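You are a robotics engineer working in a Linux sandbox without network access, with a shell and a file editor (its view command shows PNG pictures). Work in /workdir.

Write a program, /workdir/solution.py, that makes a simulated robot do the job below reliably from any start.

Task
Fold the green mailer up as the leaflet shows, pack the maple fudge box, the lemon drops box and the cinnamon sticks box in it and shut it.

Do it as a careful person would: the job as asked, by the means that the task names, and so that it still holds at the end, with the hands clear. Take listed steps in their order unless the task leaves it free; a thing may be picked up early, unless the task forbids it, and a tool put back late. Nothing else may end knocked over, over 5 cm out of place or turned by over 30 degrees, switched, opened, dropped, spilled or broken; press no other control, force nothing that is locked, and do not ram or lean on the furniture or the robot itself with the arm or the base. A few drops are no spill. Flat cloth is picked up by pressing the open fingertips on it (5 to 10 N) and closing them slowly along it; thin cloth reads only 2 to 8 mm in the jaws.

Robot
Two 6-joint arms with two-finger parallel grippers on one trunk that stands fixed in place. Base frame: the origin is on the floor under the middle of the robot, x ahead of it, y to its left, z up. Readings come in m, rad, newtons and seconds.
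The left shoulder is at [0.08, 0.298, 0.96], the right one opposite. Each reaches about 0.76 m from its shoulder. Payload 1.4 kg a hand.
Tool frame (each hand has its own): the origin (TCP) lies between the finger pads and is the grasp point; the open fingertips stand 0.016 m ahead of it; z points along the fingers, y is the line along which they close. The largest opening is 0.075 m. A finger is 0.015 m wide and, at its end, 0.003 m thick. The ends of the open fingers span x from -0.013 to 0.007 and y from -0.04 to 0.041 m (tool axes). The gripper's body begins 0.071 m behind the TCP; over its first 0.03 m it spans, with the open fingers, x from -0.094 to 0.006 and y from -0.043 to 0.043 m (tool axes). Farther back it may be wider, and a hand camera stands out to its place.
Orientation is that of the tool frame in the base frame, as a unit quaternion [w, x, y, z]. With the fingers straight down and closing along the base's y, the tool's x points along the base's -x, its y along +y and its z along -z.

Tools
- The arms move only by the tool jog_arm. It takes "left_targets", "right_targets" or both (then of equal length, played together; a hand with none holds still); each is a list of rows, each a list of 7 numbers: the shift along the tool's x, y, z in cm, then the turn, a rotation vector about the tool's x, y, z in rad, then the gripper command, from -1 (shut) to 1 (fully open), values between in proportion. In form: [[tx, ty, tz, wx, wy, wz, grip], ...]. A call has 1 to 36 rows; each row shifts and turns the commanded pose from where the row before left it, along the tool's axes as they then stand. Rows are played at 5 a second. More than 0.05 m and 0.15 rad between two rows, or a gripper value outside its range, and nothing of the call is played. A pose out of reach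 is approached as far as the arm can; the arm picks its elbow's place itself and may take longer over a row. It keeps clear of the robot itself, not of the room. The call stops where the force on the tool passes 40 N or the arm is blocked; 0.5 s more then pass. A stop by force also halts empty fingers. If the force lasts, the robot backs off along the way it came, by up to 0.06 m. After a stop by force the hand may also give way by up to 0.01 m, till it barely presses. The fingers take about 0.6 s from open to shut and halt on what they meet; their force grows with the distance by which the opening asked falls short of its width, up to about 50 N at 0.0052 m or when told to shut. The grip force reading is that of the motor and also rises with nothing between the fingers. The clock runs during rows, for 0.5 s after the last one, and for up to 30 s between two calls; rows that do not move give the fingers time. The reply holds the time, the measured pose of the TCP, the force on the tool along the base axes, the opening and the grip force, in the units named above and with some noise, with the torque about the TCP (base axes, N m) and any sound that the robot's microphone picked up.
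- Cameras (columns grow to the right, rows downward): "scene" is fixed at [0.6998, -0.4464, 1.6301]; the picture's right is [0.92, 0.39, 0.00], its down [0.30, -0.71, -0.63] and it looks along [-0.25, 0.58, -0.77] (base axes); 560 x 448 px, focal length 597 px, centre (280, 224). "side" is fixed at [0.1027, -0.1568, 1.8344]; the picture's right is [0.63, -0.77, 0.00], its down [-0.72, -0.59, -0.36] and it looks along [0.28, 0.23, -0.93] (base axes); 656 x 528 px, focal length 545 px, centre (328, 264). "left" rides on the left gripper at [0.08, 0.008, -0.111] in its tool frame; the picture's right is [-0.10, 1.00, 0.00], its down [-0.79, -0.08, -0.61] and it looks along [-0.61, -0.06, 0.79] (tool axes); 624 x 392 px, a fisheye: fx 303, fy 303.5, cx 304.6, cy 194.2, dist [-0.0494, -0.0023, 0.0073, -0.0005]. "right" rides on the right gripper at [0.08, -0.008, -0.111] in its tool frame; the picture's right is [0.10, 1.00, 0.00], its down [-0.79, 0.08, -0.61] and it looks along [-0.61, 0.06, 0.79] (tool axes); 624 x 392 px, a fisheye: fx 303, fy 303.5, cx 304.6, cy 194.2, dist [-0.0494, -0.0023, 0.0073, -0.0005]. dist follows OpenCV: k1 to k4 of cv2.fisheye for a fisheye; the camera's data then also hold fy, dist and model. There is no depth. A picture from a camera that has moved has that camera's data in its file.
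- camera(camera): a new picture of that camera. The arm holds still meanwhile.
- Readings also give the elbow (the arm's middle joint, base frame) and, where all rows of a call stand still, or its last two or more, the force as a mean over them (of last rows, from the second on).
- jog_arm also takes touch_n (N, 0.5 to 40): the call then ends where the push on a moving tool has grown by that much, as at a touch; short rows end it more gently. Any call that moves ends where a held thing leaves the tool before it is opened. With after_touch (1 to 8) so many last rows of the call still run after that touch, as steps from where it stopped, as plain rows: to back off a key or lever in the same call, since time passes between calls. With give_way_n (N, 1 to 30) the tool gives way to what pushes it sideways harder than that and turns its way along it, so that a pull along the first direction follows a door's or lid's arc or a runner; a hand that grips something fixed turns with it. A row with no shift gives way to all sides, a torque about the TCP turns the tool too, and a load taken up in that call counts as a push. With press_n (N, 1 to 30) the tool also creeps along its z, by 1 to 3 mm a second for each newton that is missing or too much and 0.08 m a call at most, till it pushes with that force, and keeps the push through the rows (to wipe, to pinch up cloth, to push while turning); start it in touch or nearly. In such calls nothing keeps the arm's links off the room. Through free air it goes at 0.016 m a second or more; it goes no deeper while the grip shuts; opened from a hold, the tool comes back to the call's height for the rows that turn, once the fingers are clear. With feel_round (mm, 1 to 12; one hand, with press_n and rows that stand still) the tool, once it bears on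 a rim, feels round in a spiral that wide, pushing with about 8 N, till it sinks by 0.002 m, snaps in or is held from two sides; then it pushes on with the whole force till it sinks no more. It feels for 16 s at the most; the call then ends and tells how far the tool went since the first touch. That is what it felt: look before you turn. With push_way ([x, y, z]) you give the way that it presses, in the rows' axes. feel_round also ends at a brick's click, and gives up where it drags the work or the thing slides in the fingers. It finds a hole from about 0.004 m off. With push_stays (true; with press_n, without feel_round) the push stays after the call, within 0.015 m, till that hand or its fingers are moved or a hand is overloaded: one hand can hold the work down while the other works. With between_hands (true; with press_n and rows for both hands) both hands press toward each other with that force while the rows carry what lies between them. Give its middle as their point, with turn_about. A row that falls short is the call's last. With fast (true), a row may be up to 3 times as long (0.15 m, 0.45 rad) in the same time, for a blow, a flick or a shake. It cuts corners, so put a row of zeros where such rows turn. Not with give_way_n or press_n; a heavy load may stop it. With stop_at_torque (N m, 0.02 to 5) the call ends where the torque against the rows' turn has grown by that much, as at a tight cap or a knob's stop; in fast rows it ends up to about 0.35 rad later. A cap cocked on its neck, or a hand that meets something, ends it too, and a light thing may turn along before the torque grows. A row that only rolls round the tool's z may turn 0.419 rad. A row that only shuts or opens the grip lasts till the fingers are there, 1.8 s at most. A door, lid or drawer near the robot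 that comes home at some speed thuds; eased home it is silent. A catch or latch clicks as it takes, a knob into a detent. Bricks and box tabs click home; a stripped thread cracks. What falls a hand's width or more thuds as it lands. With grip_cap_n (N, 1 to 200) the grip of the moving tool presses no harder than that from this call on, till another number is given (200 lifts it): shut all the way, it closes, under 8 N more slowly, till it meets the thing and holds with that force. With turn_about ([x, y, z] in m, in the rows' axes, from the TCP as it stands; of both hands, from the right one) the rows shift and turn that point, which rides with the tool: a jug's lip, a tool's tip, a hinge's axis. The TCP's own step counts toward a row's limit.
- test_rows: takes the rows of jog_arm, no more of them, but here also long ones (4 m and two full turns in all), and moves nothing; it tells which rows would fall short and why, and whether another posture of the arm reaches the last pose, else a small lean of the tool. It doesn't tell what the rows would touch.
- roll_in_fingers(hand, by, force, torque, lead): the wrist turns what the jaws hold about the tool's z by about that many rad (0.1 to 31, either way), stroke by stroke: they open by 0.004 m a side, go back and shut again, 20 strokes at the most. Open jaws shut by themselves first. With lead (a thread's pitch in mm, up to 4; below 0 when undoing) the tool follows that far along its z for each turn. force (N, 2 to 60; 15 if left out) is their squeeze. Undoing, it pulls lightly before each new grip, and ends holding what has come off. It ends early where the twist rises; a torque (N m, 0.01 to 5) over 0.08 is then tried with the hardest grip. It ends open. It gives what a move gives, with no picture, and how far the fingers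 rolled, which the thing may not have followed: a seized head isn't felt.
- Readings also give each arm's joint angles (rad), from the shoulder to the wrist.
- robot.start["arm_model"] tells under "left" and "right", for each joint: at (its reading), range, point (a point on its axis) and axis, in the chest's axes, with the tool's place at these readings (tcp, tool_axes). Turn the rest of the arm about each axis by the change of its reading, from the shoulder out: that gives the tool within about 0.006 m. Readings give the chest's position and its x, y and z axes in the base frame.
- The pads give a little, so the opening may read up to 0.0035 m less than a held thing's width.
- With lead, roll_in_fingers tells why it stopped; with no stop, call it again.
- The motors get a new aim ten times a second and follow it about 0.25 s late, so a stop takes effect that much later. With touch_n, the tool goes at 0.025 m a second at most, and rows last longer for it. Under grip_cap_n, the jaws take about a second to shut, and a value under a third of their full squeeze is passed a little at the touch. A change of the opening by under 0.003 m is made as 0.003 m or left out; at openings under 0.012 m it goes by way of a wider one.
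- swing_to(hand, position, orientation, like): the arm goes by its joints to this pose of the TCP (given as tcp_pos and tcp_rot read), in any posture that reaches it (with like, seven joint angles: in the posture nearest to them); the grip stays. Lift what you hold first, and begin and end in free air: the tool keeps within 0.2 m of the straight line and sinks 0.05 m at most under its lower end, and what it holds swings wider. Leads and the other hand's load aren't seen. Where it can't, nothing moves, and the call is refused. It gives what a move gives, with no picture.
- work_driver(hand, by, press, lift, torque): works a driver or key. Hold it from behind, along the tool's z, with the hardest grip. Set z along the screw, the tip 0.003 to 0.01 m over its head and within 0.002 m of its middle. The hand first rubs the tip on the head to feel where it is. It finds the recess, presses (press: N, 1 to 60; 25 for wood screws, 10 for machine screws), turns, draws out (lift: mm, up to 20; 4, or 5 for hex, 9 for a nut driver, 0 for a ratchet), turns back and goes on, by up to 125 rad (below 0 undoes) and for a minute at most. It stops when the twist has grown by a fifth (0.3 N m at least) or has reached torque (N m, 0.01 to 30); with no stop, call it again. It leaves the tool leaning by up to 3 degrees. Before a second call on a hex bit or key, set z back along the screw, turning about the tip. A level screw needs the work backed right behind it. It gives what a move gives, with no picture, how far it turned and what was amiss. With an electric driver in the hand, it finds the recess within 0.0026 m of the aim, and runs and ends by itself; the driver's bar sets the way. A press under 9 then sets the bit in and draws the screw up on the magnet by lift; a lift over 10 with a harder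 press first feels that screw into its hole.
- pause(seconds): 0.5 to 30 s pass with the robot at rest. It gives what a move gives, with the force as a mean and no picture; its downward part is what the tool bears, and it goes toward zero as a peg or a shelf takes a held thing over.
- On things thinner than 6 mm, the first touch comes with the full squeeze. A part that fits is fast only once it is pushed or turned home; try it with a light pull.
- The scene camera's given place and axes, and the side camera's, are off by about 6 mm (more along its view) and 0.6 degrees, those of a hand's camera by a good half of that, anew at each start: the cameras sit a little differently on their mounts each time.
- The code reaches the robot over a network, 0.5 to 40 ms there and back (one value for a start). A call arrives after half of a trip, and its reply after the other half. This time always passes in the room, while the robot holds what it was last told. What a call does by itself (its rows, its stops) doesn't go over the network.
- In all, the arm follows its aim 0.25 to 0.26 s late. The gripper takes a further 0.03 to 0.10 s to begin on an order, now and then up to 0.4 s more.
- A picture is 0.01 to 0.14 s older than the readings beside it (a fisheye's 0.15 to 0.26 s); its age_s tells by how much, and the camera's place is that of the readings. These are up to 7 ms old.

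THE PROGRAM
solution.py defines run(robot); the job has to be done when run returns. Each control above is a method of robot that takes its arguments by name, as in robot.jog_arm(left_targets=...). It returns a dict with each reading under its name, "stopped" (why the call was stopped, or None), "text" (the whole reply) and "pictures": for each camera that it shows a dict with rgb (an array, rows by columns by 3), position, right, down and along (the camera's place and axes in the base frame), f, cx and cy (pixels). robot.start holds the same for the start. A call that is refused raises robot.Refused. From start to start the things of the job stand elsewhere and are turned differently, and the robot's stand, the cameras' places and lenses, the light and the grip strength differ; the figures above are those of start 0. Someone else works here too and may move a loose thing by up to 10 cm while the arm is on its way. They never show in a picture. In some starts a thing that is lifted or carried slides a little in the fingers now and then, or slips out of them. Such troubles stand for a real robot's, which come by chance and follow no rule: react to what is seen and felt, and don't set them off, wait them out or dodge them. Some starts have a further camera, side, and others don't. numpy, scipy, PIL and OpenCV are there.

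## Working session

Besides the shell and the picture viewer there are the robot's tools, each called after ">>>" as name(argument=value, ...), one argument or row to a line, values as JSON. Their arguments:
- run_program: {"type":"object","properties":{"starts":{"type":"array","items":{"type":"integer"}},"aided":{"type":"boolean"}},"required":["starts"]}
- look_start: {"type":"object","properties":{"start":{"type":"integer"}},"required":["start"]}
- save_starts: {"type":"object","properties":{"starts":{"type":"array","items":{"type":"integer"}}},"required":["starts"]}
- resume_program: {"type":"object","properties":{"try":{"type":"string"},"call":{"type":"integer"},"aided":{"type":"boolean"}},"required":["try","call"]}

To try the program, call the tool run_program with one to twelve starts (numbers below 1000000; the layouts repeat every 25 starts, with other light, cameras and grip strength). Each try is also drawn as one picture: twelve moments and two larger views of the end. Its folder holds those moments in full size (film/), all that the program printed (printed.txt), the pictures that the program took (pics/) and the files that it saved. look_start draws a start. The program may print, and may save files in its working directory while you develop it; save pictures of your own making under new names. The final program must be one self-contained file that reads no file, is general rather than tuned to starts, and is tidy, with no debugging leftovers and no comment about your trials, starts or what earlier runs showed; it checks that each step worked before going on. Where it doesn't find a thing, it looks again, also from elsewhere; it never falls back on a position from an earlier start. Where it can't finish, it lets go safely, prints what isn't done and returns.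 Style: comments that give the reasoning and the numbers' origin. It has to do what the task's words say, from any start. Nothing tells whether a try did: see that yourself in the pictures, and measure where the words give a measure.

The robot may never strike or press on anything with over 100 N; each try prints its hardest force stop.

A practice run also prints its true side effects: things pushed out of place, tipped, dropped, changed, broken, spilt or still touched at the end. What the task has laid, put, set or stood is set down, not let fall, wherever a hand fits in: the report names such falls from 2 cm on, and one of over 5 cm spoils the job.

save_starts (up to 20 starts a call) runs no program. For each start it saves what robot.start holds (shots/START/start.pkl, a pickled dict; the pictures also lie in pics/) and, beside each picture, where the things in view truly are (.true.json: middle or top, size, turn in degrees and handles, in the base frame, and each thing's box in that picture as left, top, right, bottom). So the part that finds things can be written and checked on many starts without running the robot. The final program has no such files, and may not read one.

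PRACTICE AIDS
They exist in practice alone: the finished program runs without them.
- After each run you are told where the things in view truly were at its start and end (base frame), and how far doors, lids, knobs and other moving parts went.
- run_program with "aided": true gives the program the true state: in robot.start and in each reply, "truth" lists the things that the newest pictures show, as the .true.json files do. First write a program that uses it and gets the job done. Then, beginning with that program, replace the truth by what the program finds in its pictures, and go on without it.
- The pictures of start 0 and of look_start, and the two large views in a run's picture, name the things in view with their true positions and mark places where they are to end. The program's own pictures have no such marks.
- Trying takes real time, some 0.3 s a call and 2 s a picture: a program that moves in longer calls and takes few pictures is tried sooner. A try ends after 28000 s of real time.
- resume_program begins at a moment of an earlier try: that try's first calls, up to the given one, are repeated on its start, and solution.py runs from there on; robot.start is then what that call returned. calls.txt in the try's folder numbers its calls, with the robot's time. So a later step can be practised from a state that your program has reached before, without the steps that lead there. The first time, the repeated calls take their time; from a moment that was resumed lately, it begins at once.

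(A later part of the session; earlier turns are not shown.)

```bash
cd /workdir && wc -l src/*.py
```

```text
  102 src/a_arm.py
  153 src/b_move.py
   47 src/c_shape.py
  110 src/d_mailer.py
  110 src/dbg.py
   15 src/e12.py
   12 src/e13.py
   12 src/e14.py
   19 src/e15.py
   18 src/e16.py
   42 src/e17.py
   19 src/e18.py
   28 src/e19.py
   17 src/e20.py
    5 src/e21.py
   13 src/e22.py
   10 src/e23.py
   15 src/e24.py
  282 src/e_plan.py
  299 src/f_see.py
  250 src/g_act.py
  161 src/h_jobs.py
 1739 total
```

```bash
cd /workdir && cat src/a_arm.py src/b_move.py
```

```text
import itertools
import time

import cv2
import numpy as np
from scipy.ndimage import gaussian_filter, map_coordinates
from scipy.spatial.distance import cdist
from scipy.spatial.transform import Rotation

X, Y, Z = np.eye(3)
HANDS = ('left', 'right')
DEG = np.pi / 180


class Failed(Exception):
    """A step that could not be done."""


def turn(v):
    return cv2.Rodrigues(np.asarray(v, float))[0]


def turn_of(R):
    return Rotation.from_matrix(R).as_rotvec()


def unit(v):
    v = np.asarray(v, float)
    return v / np.linalg.norm(v, axis=-1, keepdims=True)


def dot(a, b):
    return (a * b).sum(-1)


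def other(hand):
    return 'left' if hand == 'right' else 'right'


# ---------------------------------------------------------------- the arms
# Link lengths (m) and joint ranges (rad) are those of robot.start["arm_model"].
# Joints here: azimuth, shoulder, elbow, wrist pitch, wrist lean, roll.
BASE = {'left': np.array([0.06, 0.3, 0.96]), 'right': np.array([0.06, -0.3, 0.96])}
SHOULDER, UPPER, FORE, BEND, WRIST = 0.02, 0.264, 0.2522, 0.24, 0.074
TCP_OFF = np.array([0.044, 0, 0.1663])
Q_LOW = np.array([-2.58, -1.535, 0.30, -1.535, -1.535, -2.059])
Q_HIGH = np.array([2.58, 2.059, 3.054, 1.535, 1.535, 2.059])


def forward(hand, q):
    """TCP, tool axes, and each joint's place and axis, for any stack of joint vectors."""
    q = np.asarray(q, float)
    az, sh, el, pitch, lean, roll = (q[..., i, None] for i in range(6))
    out = np.cos(az) * X + np.sin(az) * Y
    across = np.cos(az) * Y - np.sin(az) * X

    def link(a):
        return np.sin(a) * out + np.cos(a) * Z
    p0 = BASE[hand] + 0 * out
    p1 = p0 + SHOULDER * out
    p2 = p1 + UPPER * link(sh)
    p3 = p2 + FORE * link(sh + el - BEND)
    d, hinge = link(sh + el + pitch), link(sh + el + pitch - np.pi / 2)
    p4 = p3 + WRIST * d
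    z = np.cos(lean) * d + np.sin(lean) * across
    x = np.sin(roll) * np.cross(z, hinge) - np.cos(roll) * hinge
    R = np.stack([x, np.cross(z, x), z], -1)
    return (p4 + R @ TCP_OFF, R, np.stack([p0, p1, p2, p3, p4, p4], -2),
            np.stack([Z + 0 * out, across, across, across, hinge, -z], -2))


def inverse(hand, p, R):
    """Joint vectors for tool poses; out of reach, the elbow falls below its range."""
    x, z = R[..., 0], R[..., 2]
    w = p - R @ TCP_OFF - BASE[hand]
    az = np.arctan2(w[..., 1], w[..., 0])
    out = np.stack([np.cos(az), np.sin(az), 0 * az], -1)
    lean = np.arcsin(np.clip(dot(z, np.cross(Z, out)), -1, 1))
    total = np.arctan2(dot(z, out), z[..., 2]) % (2 * np.pi)
    hinge = np.sin(total)[..., None] * Z - np.cos(total)[..., None] * out
    roll = np.arctan2(dot(x, np.cross(z, hinge)), -dot(x, hinge))
    r = dot(w, out) - WRIST * np.sin(total) - SHOULDER
    h = w[..., 2] - WRIST * np.cos(total)
    bend = np.arccos(np.clip((r * r + h * h - UPPER ** 2 - FORE ** 2) / (2 * UPPER * FORE), -1, 1))
    sh = np.arctan2(r, h) - np.arctan2(FORE * np.sin(bend), UPPER + FORE * np.cos(bend))
    return np.stack([az, sh, bend + BEND, total - sh - bend - BEND, lean, roll], -1)


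def jacobian(hand, q):
    p, _, at, axes = forward(hand, q)
    return np.vstack([np.cross(axes, p - at).T, axes.T])


def joint_room(q):
    return np.minimum(q - Q_LOW, Q_HIGH - q).min(-1)


def tool_axes(along, close):
    """Tool orientation with the fingers along one direction, closing nearest to another."""
    z = unit(along)
    y = unit(close - dot(z, close)[..., None] * z)
    return np.stack([np.cross(y, z), y, z], -1)


# ------------------------------------------------------------------ motion
# Each joint stops short of its aim by a dead band (friction over stiffness), so the
# aim is led by that much in the way the joint moves. A wanted push F is asked for as
# the joint deflection J'F / stiffness, which presses without dragging the tip along.
DEAD_BAND = np.array([7.5, 4, 9.6, 11.5, 12, 11.4]) / 1000    # measured by moving to and fro; it grows
DEAD_BAND_RISE = np.array([0, 53, 20, 66, 200, 0]) / 1000    # by this for each metre of the hand's lever on a joint
PLAY = np.array([2, 0, 0, 6, 6, 9]) / 1000    # a link trails its motor by this much more
SAG = np.array([0, 0.002, 0.005, 0, 0, 0])
STIFFNESS = np.array([80, 80, 80, 10, 10, 10.])
TRIM = np.array([3, 4, 3, 1.8, 1.5, 1.0]) / STIFFNESS    # torques for about 8 N at the fingertips
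FULL_OPEN = 0.075
NO_FORCE = np.zeros(6)    # force, and torque about the TCP


def between(a, b, step, angle, least=1):
    """Poses after a, up to b, along the straight line."""
    w = turn_of(a[1].T @ b[1])
    n = int(max(least, np.ceil(np.linalg.norm(b[0] - a[0]) / step), np.ceil(np.linalg.norm(w) / angle)))
    return [(a[0] + (b[0] - a[0]) * k / n, a[1] @ turn(w * k / n)) for k in range(1, n + 1)]


def camera_pose(picture):
    axes = np.array([picture[k] for k in ('right', 'down', 'along')]).T
    return np.array(picture['position']), Rotation.from_matrix(axes).as_matrix()


class Arm:
    """What one arm was last told, and what it was meant to do by that."""

    def __init__(self, hand, reading):
        self.hand, self.opening = hand, FULL_OPEN
        self.lost = False    # a row fell short, so the robot's commanded pose may not be the one sent
        self.error = np.zeros(6)    # true joint angles less those read
        self.read(reading)
        self.restart()
        if hand in reading.get('pictures', ()):
            (p, R), (eye, axes) = self.pose_read, camera_pose(reading['pictures'][hand])
            self.seat = R.T @ (eye - p), R.T @ axes    # of the hand's camera

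    def read(self, reading):
        w, x, y, z = reading[self.hand + '_tcp_rot']
        self.pose_read = (np.array(reading[self.hand + '_tcp_pos']), Rotation.from_quat([x, y, z, w]).as_matrix())
        self.q_read = inverse(self.hand, *self.pose_read)
        self.width = reading[self.hand + '_grip_width']
        self.load = np.array(reading[self.hand + '_contact_force'])

    def restart(self):
        """At the start and after a stop, the robot counts rows from where the tool stands."""
        self.sent, self.aim = self.pose_read, self.q_read
        self.lead, self.trim, self.force = np.zeros(6), np.zeros(6), NO_FORCE
        self.wanted = self.pose()

    def slack(self):
        return PLAY * self.lead

    def joints(self):
        return self.q_read + self.error - self.slack()

    def pose(self):
        return forward(self.hand, self.joints())[:2]

    def correct(self, gain=0.8, most=1.0):
        """Adds what the joints fell short by to their aim: called often, this stiffens the arm up to a limit."""
        miss = inverse(self.hand, *self.wanted) - self.joints()
        miss[np.abs(miss) < [0.001, 0.001, 0.0015, 0.003, 0.003, 0.006]] = 0    # under 0.5 mm at the fingertips
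        limit = TRIM * [most, most, most, 1, 1, 1]    # a wrist that is asked for more counts as blocked
        self.trim = np.clip(self.trim + gain * miss, -limit, limit)
        self.lead += 0.5 * np.abs(np.sign(miss)) * (np.sign(miss) - self.lead)    # half the way only, so as not to overshoot

    def rows(self, p, R, opening, force):
        """The jog rows that bring the tool to a true pose, pushing with a force."""
        q = inverse(self.hand, p, R) - self.error
        aim = q + jacobian(self.hand, q).T @ force / STIFFNESS
        _, axes, at, about = forward(self.hand, q)
        band = DEAD_BAND + DEAD_BAND_RISE * np.abs(np.cross(about, at[4] + 0.04 * axes[:, 2] - at)[:, 2])
        self.lead = np.clip(self.lead + 3 * (aim - self.aim) / band, -1, 1)
        self.aim, self.wanted, self.opening, self.force = aim, (p, R), opening, force
        goal = forward(self.hand, np.clip(aim + self.trim + band * self.lead + self.slack() - SAG, Q_LOW, Q_HIGH))[:2]
        rows = []
        for p1, R1 in between(self.sent, goal, 0.049, 0.149):
            p0, R0 = self.sent
            rows.append([*(100 * R0.T @ (p1 - p0)).tolist(), *turn_of(R0.T @ R1).tolist(),
                         float(np.clip(2 * opening / FULL_OPEN - 1, -1, 1))])
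            self.sent = p1, R1
        return rows

    def line(self, p=None, R=None, opening=None, force=NO_FORCE, step=0.03, least=1, start=None):
        """Waypoints along a straight line, with the force changing evenly."""
        p0, R0, open0, f0 = start or (*self.wanted, self.opening, self.force)
        poses = between((p0, R0), (p0 if p is None else p, R0 if R is None else R), step, 0.1, least)
        return [(*pose, open0 if opening is None else opening, f0 + (force - f0) * (k + 1) / len(poses))
                for k, pose in enumerate(poses)]


class Body:
    def __init__(self, robot):
        self.robot, self.reply = robot, robot.start
        self.arms = {hand: Arm(hand, robot.start) for hand in HANDS}

    def call(self, control, **arguments):
        self.reply = getattr(self.robot, control)(**arguments)
        for arm in self.arms.values():
            arm.read(self.reply)
        return self.reply

    def wait(self, seconds):
        self.call('pause', seconds=seconds)

    def play(self, paths, **options):
        """Plays waypoints of one or both hands; the shorter list waits at its end."""
        n = max(map(len, paths.values()))
        rows = {hand: [] for hand in paths}
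        for k in range(n):
            new = {hand: self.arms[hand].rows(*path[min(k, len(path) - 1)]) for hand, path in paths.items()}
            for hand, r in new.items():
                rows[hand] += r + [[0.0] * 6 + r[-1][6:]] * (max(map(len, new.values())) - len(r))
        for k in range(0, max(map(len, rows.values())), 36):
            self.call('jog_arm', **{hand + '_targets': r[k:k + 36] for hand, r in rows.items()}, **options)
            for hand in paths:
                self.arms[hand].lost |= any(key.startswith(hand + ' hand out of reach') for key in self.reply)
                for key in self.reply:
                    if key.startswith(hand + ' hand out of reach'): print(key[:10], key[58:], self.reply[key])
            if self.reply['stopped']:
                print('Stopped:', self.reply['stopped'])
                for hand in paths:
                    self.arms[hand].restart()
                return False
            if any(self.arms[hand].lost for hand in paths):
                for hand in paths:
                    if self.arms[hand].lost:
                        self.recover(hand)
                return False
        return True

    def recover(self, hand):
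        """Makes the commanded pose a known one again, by swinging to where the tool is."""
        arm = self.arms[hand]
        try:
            self.call('swing_to', hand=hand, position=self.reply[hand + '_tcp_pos'], orientation=self.reply[hand + '_tcp_rot'],
                      like=self.reply[hand + '_joint angles'])
        except self.robot.Refused as e:
            print('refused', e)
            return
        arm.restart()
        arm.lost = False

    def move(self, hand, p=None, R=None, opening=None, force=NO_FORCE, step=0.03, least=1, **options):
        return self.play({hand: self.arms[hand].line(p, R, opening, np.asarray(force, float), step, least)}, **options)

    def picture(self, camera):
        return self.robot.camera(camera=camera)['pictures'][camera]
```

```bash
cd /workdir && cat src/c_shape.py src/d_mailer.py src/e_plan.py
```

```text
# ------------------------------------------------------- the robot's shape
# Measured on pictures that one hand took of the other (mm, tool axes). A finger is a
# fin: at each depth behind its tip it has a thickness and reaches that far to -x.
TIP = 0.016
FIN = np.array([[0, 2.5, -5], [5, 4, -9], [10, 5, -13], [20, 8, -23], [30, 11, -33], [40, 14, -43],
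                [50, 17.5, -54], [60, 21, -70], [70, 25, -94], [85, 25, -94]])
FINGER = np.array([[x, y, 16 - depth] for depth, thick, back in FIN
                   for x in np.linspace(6, back, 2 + int(depth // 18)) for y in (0, thick)]) / 1000
FINGER_EDGES = np.array([[x, y, 16 - depth] for depth in np.arange(0, 70, 2.5)
                         for x in (6, np.interp(depth, FIN[:, 0], FIN[:, 2]))
                         for y in (0, np.interp(depth, FIN[:, 0], FIN[:, 1]))]) / 1000
RAIL = np.array([[-96, -58, -71], [9, 58, -55]]) / 1000    # the plate and racks that the fingers run on
RAIL_POINTS = np.array([[x, y, z] for x in np.linspace(*RAIL[:, 0], 4) for y in np.linspace(*RAIL[:, 1], 5) for z in RAIL[:, 2]])
HAND_BALLS = np.array([[x, y, -84, 16] for x in (-8, -44, -80) for y in (-30, 0, 30)]
                      + [[-44, 0, z, 32] for z in (-115, -145, -175, -200)] + [[-78, 0, -118, 22]]
                      + [[15, 0, -100, 9], [35, 0, -103, 9], [55, 0, -105, 9], [84, 0, -114, 21]]) / 1000


def finger_points(p, R, opening):
    both = np.vstack([(FINGER + opening / 2 * Y) * [1, side, 1] for side in (1, -1)])
    return p[..., None, :] + both @ np.swapaxes(R, -1, -2)


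def hand_points(p, R, opening):
    return np.concatenate([finger_points(p, R, opening), p[..., None, :] + RAIL_POINTS @ np.swapaxes(R, -1, -2)], -2)


def arm_balls(hand, q):
    """Balls that cover the hand's body, the wrist motors and the two long links."""
    p, R, at, axes = forward(hand, q)
    shoulder, elbow, wrist, roll = (at[..., i, :] for i in range(1, 5))
    across, hinge = axes[..., 3, :], axes[..., 4, :]
    balls = [(roll + 0.045 * hinge, 0.034), (roll + 0.072 * hinge, 0.036), (wrist + 0.05 * hinge, 0.036),
             (wrist + 0.012 * across, 0.038), (wrist - 0.012 * across, 0.038)]
    balls += [(elbow + k * (wrist - elbow), r) for k, r in ((0, 0.05), (0.2, 0.055), (0.4, 0.045), (0.6, 0.04), (0.8, 0.038))]
    balls += [(shoulder + k * (elbow - shoulder), 0.042) for k in (0.4, 0.7)]
    centres = np.concatenate([p[..., None, :] + HAND_BALLS[:, :3] @ np.swapaxes(R, -1, -2),
                              np.stack([c for c, _ in balls], -2)], -2)
    return centres, np.r_[HAND_BALLS[:, 3], [r for _, r in balls]]


def box_gap(points, low, high):
    """Signed distance from points to a box along the axes."""
    d = np.maximum(low - points, points - high)
    return np.linalg.norm(np.maximum(d, 0), axis=-1) + np.minimum(d.max(-1), 0)


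# -------------------------------------------------------------- the mailer
# The blank's cut, measured on hand-camera pictures (mm; x to its right, y to its lid).
# Each panel: its parent, a point of its crease, the way it points, and its outline.
TABLE, CARD = 0.75, 0.003
SIDES = {'L': -1, 'R': 1}


def cut_blank():
    def both(half):
        return half + [(-x, y) for x, y in half[::-1]]
    ear = [(90, 59), (140, 59), (143, 62), (143, 109.5), (118, 123.7), (90, 125)]
    wing = [(82, 128.5), (99.3, 134.1), (113.5, 142.8), (129.3, 157.7), (144.4, 177), (144.4, 209.6), (82, 231.8)]
    cut = {'floor': (None, (0, 0), (0, 1), both([(93.3, -56.6), (93.3, 56.6)])),
           'front': ('floor', (0, -56.6), (0, -1), both([(90, -127.5), (90, -56.6)])),
           'back': ('floor', (0, 56.6), (0, 1), both([(90, 56.6), (90, 127.4)])),
           'lid': ('back', (0, 127.4), (0, 1), both([(82, 127.4), (82, 237)])),
           'tuck': ('lid', (0, 237), (0, 1), both([(77.7, 237), (77.7, 279), (74.5, 291), (65.7, 299.9), (53.7, 303.1)]))}
    for side, s in SIDES.items():
        for name, parent, at, outline in (
                ('front ear', 'front', 90, [(x, -y) for x, y in ear]), ('back ear', 'back', 90, ear),
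                ('wing', 'lid', 82, wing),
                ('outer', 'floor', 93.3, [(93.3, -58.2), (164.3, -58.2), (164.3, 58.2), (93.3, 58.2)]),
                ('top', 'outer ' + side, 164.3, [(164.3, -54), (171, -54), (171, 54), (164.3, 54)]),
                ('inner', 'top ' + side, 171, [(171, -54), (240.7, -51), (240.7, 51), (171, 54)])):
            cut[f'{name} {side}'] = (parent, (s * at, 0), (s, 0), [(s * x, y) for x, y in outline])
    return cut


class Panel:
    def __init__(self, parent, crease, way, outline):
        self.parent, self.crease, self.way = parent, np.r_[crease, 0] / 1000, np.r_[way, 0.0]
        self.axis = np.cross(self.way, Z)
        self.corners = np.c_[outline, np.zeros(len(outline))] / 1000
        self.edges = np.roll(self.corners, -1, 0) - self.corners
        self.middle = self.corners.mean(0)
        normals = unit(np.cross(self.edges, Z))
        self.normals = normals * np.sign(dot(normals, self.corners - self.middle))[:, None]
        self.limits = dot(self.normals, self.corners)
        self.rim = np.vstack([a + e * np.arange(0, 1, 1 / np.ceil(np.linalg.norm(e) / 0.008))[:, None]
                              for a, e in zip(self.corners, self.edges)])

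    def outside(self, flat):
        return (flat @ self.normals.T - self.limits).max(-1)


PANELS = {name: Panel(*v) for name, v in cut_blank().items()}
CREASES = list(PANELS)[1:]
INDEX = {name: 6 + k for k, name in enumerate(CREASES)}


class Mailer:
    """Its state: the floor's shift and turn (x, y, z, tilt, tilt, yaw) and each crease's angle."""

    def __init__(self, state):
        self.state = np.array(state, float)
        self.yaw, self.place = self.state[5], self.state[[0, 1, 5]]
        self.axes = turn(self.yaw * Z)
        self.origin = np.r_[self.state[:2], TABLE]
        self.frames = {'floor': (turn([*self.state[3:5], 0]) @ self.axes, self.origin + (self.state[2] + CARD / 2) * Z)}
        for name in CREASES:
            panel = PANELS[name]
            R, t = self.frames[panel.parent]
            folded = R @ turn(panel.axis * self.state[INDEX[name]])
            self.frames[name] = folded, t + (R - folded) @ panel.crease

    def angle(self, name):
        return self.state[INDEX[name]] / DEG

    def bent(self, angles):
        state = self.state.copy()
        for name, angle in angles.items():
            state[INDEX[name]] = angle * DEG
        return Mailer(state)

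    def placed(self, place=(0, 0, 0)):
        """The same shape, level on the table at another x, y and yaw; at zero, in its own frame."""
        return Mailer([*place[:2], 0, 0, 0, place[2], *self.state[6:]])

    def at(self, x, y, z):
        """A point given in mm from the floor's middle, z from the table."""
        return self.origin + self.axes @ [x, y, z] / 1000

    def on(self, name, x, y, z=0):
        """A point of a panel, given in mm as on the flat blank, z from the card's middle."""
        R, t = self.frames[name]
        return t + R @ [x, y, z] / 1000

    def way(self, name):
        return self.frames[name][0] @ PANELS[name].way

    def face(self, name):
        """The normal of the panel's inner face, which is up on the flat blank."""
        return self.frames[name][0][:, 2]

    def hinge(self, name):
        return self.frames[name][0] @ PANELS[name].axis

    def gap(self, points, names):
        gap = np.full(points.shape[:-1], 1.0)
        for name in names:
            R, t = self.frames[name]
            flat = (points - t) @ R
            a, b = PANELS[name].outside(flat), np.abs(flat[..., 2]) - CARD / 2
            gap = np.minimum(gap, np.hypot(np.maximum(a, 0), np.maximum(b, 0)) + np.minimum(np.maximum(a, b), 0))
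        return gap

    def rims(self, names=PANELS):
        return np.vstack([PANELS[name].rim @ self.frames[name][0].T + self.frames[name][1] for name in names])


# ---------------------------------------------------------------- planning
# The trunk's plate, the two arm mounts and the mast; test_rows refuses poses within
# about 0.02 m of them.
TRUNK = [((-0.1, -0.42, 0.81), (0.148, 0.42, 0.85)), ((0.01, 0.255, 0.85), (0.105, 0.345, 1.0)),
         ((0.01, -0.345, 0.85), (0.105, -0.255, 1.0)), ((-0.1, -0.05, 0.85), (0.04, 0.05, 1.8))]
ROOMY = 0.012    # more spare room than this is no better


def finger_gap(local, opening):
    """Distance from points in tool axes to the nearer finger, below zero inside it."""
    depth = TIP - local[..., 2]
    out = np.abs(local[..., 1]) - opening / 2
    thick, back = (np.interp(depth, FIN[:, 0] / 1000, FIN[:, k] / 1000) for k in (1, 2))
    return np.max([-depth, depth - 0.085, local[..., 0] - 0.006, 0.72 * (back - local[..., 0]), -out, 0.95 * (out - thick)], 0)


def hand_room(p, R, opening, mailer, touch=()):
    """Spare room (m) between tool poses and the mailer or the table; what is meant to be touched counts as roomy."""
    centres, tips = p[:, None] + HAND_BALLS[:, :3] @ np.swapaxes(R, -1, -2), finger_points(p, R, opening)
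    spare = [(centres[..., 2] - HAND_BALLS[:, 3]).min(-1) - TABLE - 0.004,
             tips[..., 2].min(-1) - TABLE + 0.014 * ('table' in touch)]
    rail = p[:, None] + RAIL_POINTS @ np.swapaxes(R, -1, -2)
    spare.append(rail[..., 2].min(-1) - TABLE - 0.002)
    if mailer is not None:
        spare += [(mailer.gap(centres, PANELS) - HAND_BALLS[:, 3]).min(-1) - 0.002, mailer.gap(rail, PANELS).min(-1)]
        rims = mailer.rims()
        rims = rims[np.all((rims > rail.min((0, 1)) - 0.02) & (rims < rail.max((0, 1)) + 0.02), 1)]
        spare.append(box_gap((rims - p[:, None]) @ R, *RAIL).min(-1, initial=1))
        for names, grace in (([n for n in PANELS if n not in touch], 0), ([n for n in PANELS if n in touch], 0.014)):
            if names:
                rims = mailer.rims(names)
                rims = rims[np.all((rims > tips.min((0, 1)) - 0.02) & (rims < tips.max((0, 1)) + 0.02), 1)]
                spare.append(mailer.gap(tips, names).min(-1) + grace)
                spare.append(finger_gap((rims - p[:, None]) @ R, opening).min(-1, initial=1) + grace)
    return np.min(spare, 0)


class Room:
    """Everything but the mailer that an arm has to keep clear of."""

    def __init__(self):
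        self.blocks = {}    # things on the table: origin, axes, low corner, high corner
        self.edge = None    # a point on the table's front edge, and the way onto the table

    def gap(self, points, guard=0.0):
        gaps = [box_gap(points, np.array(low), np.array(high)) - guard for low, high in TRUNK]
        gaps += [box_gap((points - origin) @ axes, low, high) for origin, axes, low, high in self.blocks.values()]
        return np.min(gaps, 0)

    def inland(self, points):
        """How far points lie from the table's front edge."""
        return (points - self.edge[0]) @ self.edge[1]

    def fits(self, mailer, places):
        """Spare room (m) of the mailer at each place: off everything else, its floor on the table."""
        own = mailer.placed()
        rims, floor = (to_room(places[:, None], own.rims(names)[::3]) for names in (PANELS, ['floor']))
        return np.minimum(self.gap(rims).min(-1) - 0.008, self.inland(floor).min(-1))

    def clearance(self, hand, q, opening, rest=None, mailer=None, place=np.zeros(3), guard=0.018):
        """Spare room (m) of each joint vector. The mailer counts for the links only: hand_room has the hand."""
        p, R, _, _ = forward(hand, q)
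        centres, radii = arm_balls(hand, q)
        tips = hand_points(p, R, opening)
        points, size = np.concatenate([centres, tips], -2), np.r_[radii + 0.004, np.zeros(tips.shape[-2])]
        gap = self.gap(points, guard) - size
        gap[..., len(radii) - 2:len(radii)] = 1    # the upper arm stands on its mount
        spare = [0.12 * (joint_room(q) - 0.03), (centres[..., 2] - radii).min(-1) - TABLE - 0.004, gap.min(-1)]
        if rest is not None:
            apart = cdist(points.reshape(-1, 3), rest[0]) - rest[1]
            spare.append((apart.min(-1).reshape(gap.shape) - size).min(-1) - 0.018)
        if mailer is not None:
            links = slice(len(HAND_BALLS), None)
            local = (centres[:, links] - (place * [1, 1, 0])[..., None, :]) @ axes_of(place)
            spare.append((mailer.gap(local, PANELS) - radii[links]).min(-1) - 0.006)
        return np.min(spare, 0)


def arm_bulk(hand, q, opening):
    """An arm as an obstacle for the other one."""
    centres, radii = arm_balls(hand, q)
    p, R, _, _ = forward(hand, q)
    fins = np.array([[x, s * (opening * 500 + y), z] for s in (1, -1)
                     for x, y, z in ((-2, 2, 8), (-6, 4, -10), (-8, 6, -30), (-30, 6, -30), (-8, 10, -55), (-45, 10, -55), (-80, 10, -60))])
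    return np.vstack([centres, p + fins @ R.T / 1000]), np.r_[radii, [0.008, 0.012, 0.015, 0.015, 0.018, 0.018, 0.018] * 2]


def spread(along, most, rolls=24, step=10):
    """Tool orientations whose fingers point within so many degrees of a direction."""
    first = tool_axes(along, np.cross(along, [0.6, 0.48, 0.64]))
    out = []
    for lean in np.arange(0, most + 1, step) * DEG:
        for way in np.linspace(0, 2 * np.pi, max(1, round(2 * np.pi * np.sin(lean) / (step * DEG))), endpoint=False):
            out.append(first @ turn(lean * np.array([np.cos(way), np.sin(way), 0])))
    spins = np.array([turn(2 * np.pi * k / rolls * Z) for k in range(rolls)])
    return (np.array(out)[:, None] @ spins).reshape(-1, 3, 3)


def family(close, leans, tilts, along=-Z):
    """Orientations that close along a direction, either way round: leant about it, then tilted toward it."""
    side = unit(np.cross(close, along))
    return np.array([turn(side * tilt * DEG) @ turn(close * lean * DEG) @ tool_axes(along, way * close)
                     for way in (1, -1) for lean in leans for tilt in tilts])


def axes_of(place):
    c, s = np.cos(place[..., 2, None]), np.sin(place[..., 2, None])
    return np.stack([c * X + s * Y, c * Y - s * X, Z + 0 * c], -1)


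def to_room(place, p, R=None):
    """From the frame of something that stands at x, y and yaw to the base frame."""
    place = np.asarray(place, float)
    axes = axes_of(place)
    p = (axes @ p[..., None])[..., 0] + place * [1, 1, 0]
    return p if R is None else (p, axes @ R)


class Step:
    """One waypoint of a stroke: where a point of the tool is to be, for an orientation yet to be chosen.

    A tool point's y counts in half openings, so that it rides on a finger. With against, the
    fingers stand back from the point as far as their shape needs to just touch that panel.
    """

    def __init__(self, point, opening, mailer, touch=(), against=None, swing=np.eye(3),
                 force=0 * Z, torque=0 * Z, shut=False, back=0.0):
        self.point, self.opening, self.mailer, self.touch, self.against = point, opening, mailer, touch, against
        self.swing, self.force, self.torque, self.shut, self.back = swing, force, torque, shut, back

    def but(self, **changes):
        return Step(**{**vars(self), **changes})

    def pose(self, R, tip):
        R = self.swing @ R
        p = self.point - (R @ (tip * [1, self.opening / 2, 1])[..., None])[..., 0]
        if self.against is None:
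            return p - self.back * R[..., 2], R
        panel, axes, origin = self.against
        away = unit(np.maximum(-axes[:, 2], [-1, -1, 0]) + 1e-6 * axes @ panel.way)
        walls, limits = np.vstack([panel.normals, -Z]), np.r_[panel.limits, CARD / 2]
        rate, shift = walls @ (away @ axes) + 1e-9, 0
        for side in (1, -1) if self.opening < 0.01 else (tip[..., 1, None, None],):
            points = p[..., None, :] + (FINGER_EDGES + self.opening / 2 * Y) * (X + side * Y + Z) @ np.swapaxes(R, -1, -2)
            ends = (limits - (points - origin) @ axes @ walls.T) / rate
            leave, enter = ends[..., rate > 0].min(-1), ends[..., rate < 0].max(-1, initial=-1)
            shift = np.maximum(shift, np.where(enter < leave, leave, 0).max(-1))
        return p + shift[..., None] * away - self.back * R[..., 2], R


class Job:
    """A stroke in the mailer's own frame, with those hand orientations that fit the mailer's shape."""

    def __init__(self, steps, options, tips, cost=0, tip_first=()):
        tips, cost = np.broadcast_to(tips, (len(options), 3)), cost + np.zeros(len(options))
        for step in tip_first:    # here the fingertip itself should push, not the finger's side
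            p, R = step.pose(options, tips)
            cost = cost + 0.5 * np.linalg.norm(p + (R @ (tips * [1, step.opening / 2, 1])[..., None])[..., 0] - step.point, axis=1)
        alive, spare = np.flatnonzero(cost < 0.012), np.full(len(options), ROOMY)
        for step in steps[::-1]:
            if len(alive):
                spare[alive] = np.minimum(spare[alive], hand_room(*step.pose(options[alive], tips[alive]), step.opening, step.mailer, step.touch))
                alive = alive[spare[alive] > 0]
        self.steps, self.options, self.tips, self.cost, self.spare = steps, options[alive], tips[alive], cost[alive], spare[alive]
        self.poses = [step.pose(self.options, self.tips) for step in steps]

    def swept(self):
        """Points 0.02 m apart on the way of the card's moving edges."""
        rims = np.array([step.mailer.rims() for step in self.steps])
        rims = rims[:, np.linalg.norm(rims - rims[0], axis=2).max(0) > 0.01]
        points = np.linspace(rims[:-1], rims[1:], 4).reshape(-1, 3)
        return points[np.unique(np.round(points / 0.02), axis=0, return_index=True)[1]]

    def rank(self, room, hand, places, rest=None):
        """For each place of the mailer and each orientation: the spare room less the cost, or -1 where it does not fit."""
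        shape = places.shape[:-1] + self.spare.shape
        at, k = (index.ravel() for index in np.indices((places.size // 3, len(self.spare))))
        places, spare, score = places.reshape(-1, 3)[at], self.spare[k], np.full(len(k), -1.0)
        alive = np.arange(len(k))
        for thorough, (step, (p, R)) in itertools.product((False, True), list(zip(self.steps, self.poses))):
            if len(alive):
                q = inverse(hand, *to_room(places[alive], p[k[alive]], R[k[alive]]))
                left = 0.12 * (joint_room(q) - 0.03)
                if thorough:    # a push is asked for as a pose beyond the true one, and the trunk's guard goes by that
                    left = room.clearance(hand, q, step.opening, rest, step.mailer, places[alive], 0.033 if step.force.any() else 0.02)
                if step.force.any():    # fingers press only where the table is
                    for side in (-0.5, 0.5):
                        tip = step.point + side * step.opening * R[k[alive], :, 1] * (self.tips[k[alive], 1:2] == 0)
                        left = np.minimum(left, room.inland(to_room(places[alive], tip)) - 0.008)
                spare[alive] = np.minimum(spare[alive], left)
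                alive = alive[spare[alive] > 0]
        score[alive] = spare[alive] - self.cost[k[alive]]
        return score.reshape(shape)


class Stroke:
    """A job, with the hand and the orientation chosen for it."""

    def __init__(self, job, hand, k, score, place):
        self.job, self.hand, self.score, self.place = job, hand, score, place
        self.steps, self.R, self.tip = job.steps, job.options[k], job.tips[k]
        self.shift = np.zeros(3)    # corrects for where the arm was found to be

    def pose(self, step):
        return to_room(self.place, *step.pose(self.R, self.tip))

    def joints(self, step):
        return inverse(self.hand, *self.pose(step))

    def bulk(self):
        """What the other arm has to keep clear of meanwhile."""
        card = to_room(self.place, self.job.swept())
        parts = [arm_bulk(self.hand, self.joints(step), step.opening) for step in self.steps] + [(card, np.full(len(card), -0.012))]
        return np.vstack([centres for centres, _ in parts]), np.concatenate([radii for _, radii in parts])


def best_strokes(room, jobs, hand, place, rest=None, count=1):
    found = []
    for job in jobs:
        score = job.rank(room, hand, place, rest)
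        found += [Stroke(job, hand, k, score[k], place) for k in np.argsort(-score)[:count] if score[k] > -1]
    return sorted(found, key=lambda stroke: -stroke.score)[:count]


def best_pair(room, jobs, holds, place, hands=HANDS, tries=4):
    """The best stroke for a working hand and, if holds are given, for the hand that holds the mailer meanwhile."""
    best = (-1, None, None)
    for hand in hands:
        for work in best_strokes(room, jobs, hand, place, None, tries if holds else 1):
            if work.score <= best[0]:
                break
            for hold in best_strokes(room, holds, other(hand), place, work.bulk()) if holds else [None]:
                score = min(work.score, hold.score if hold else 1)
                if score > best[0]:
                    best = score, work, hold
    return best


PARK = {'left': np.array([0.9, -0.25, 1.65, 1.3, 0, 0]), 'right': np.array([-0.9, -0.25, 1.65, 1.3, 0, 0])}


def route(room, hand, start, goal, opening, mailer, rest):
    """A way between two postures through free air, as joint vectors; by other postures where the straight one is blocked."""
    def leg(a, b, step=0.05):
        n = max(1, int(np.ceil(np.abs((b - a) * [1.2, 1.2, 1, 0.8, 0.8, 0.6]).max() / step)))
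        return a + (b - a) * np.arange(1, n + 1)[:, None] / n

    def spare(q):
        return np.minimum(room.clearance(hand, q, opening, rest, mailer), hand_room(*forward(hand, q)[:2], opening, mailer))
    ends = spare(np.array([start, goal]))

    def clear(a, b):
        q = leg(a, b, 0.03)
        # near its two ends a way may be as tight as they are
        need = np.minimum(0.018, np.min([e - 0.003 + 0.04 * np.abs(q - x).max(1) for e, x in zip(ends, (start, goal))], 0))
        return np.all(spare(q[::5]) > need[::5]) and np.all(spare(q) > need)
    if clear(start, goal):
        return leg(start, goal, 0.075)
    rng = np.random.default_rng(0)
    trees = [{(): start}, {(): goal}]
    for k in range(1500):
        grow, meet = trees[k % 2], trees[1 - k % 2]
        base = start + (goal - start) * rng.uniform(-0.1, 1.1)
        lift = np.array([0, -1, -0.1, 0.5, 0, 0]) * rng.uniform(0, 0.9)
        q = np.clip(base + lift + rng.normal(0, min(0.5, 0.12 + k / 500), 6), Q_LOW + 0.2, Q_HIGH - 0.2)
        key = min(grow, key=lambda n: np.abs(grow[n] - q).sum())
        q = grow[key] + (q - grow[key]) * min(1, rng.uniform(0.3, 1.5) / np.abs(q - grow[key]).max())
        if not clear(grow[key], q):
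            continue
        key += (k,)
        grow[key] = q
        near = min(meet, key=lambda n: np.abs(meet[n] - q).sum())
        if clear(q, meet[near]):
            way = [grow[key[:i]] for i in range(len(key) + 1)] + [meet[near[:i]] for i in range(len(near), -1, -1)]
            way, short = way[::-1] if k % 2 else way, [start]
            while len(way) > 1:
                way = way[next(i for i in range(len(way) - 1, 0, -1) if i == 1 or clear(way[0], way[i])):]
                short.append(way[0])
            return np.vstack([leg(a, b, 0.075) for a, b in zip(short, short[1:])])
    raise Failed(f'no free way for the {hand} arm')
```

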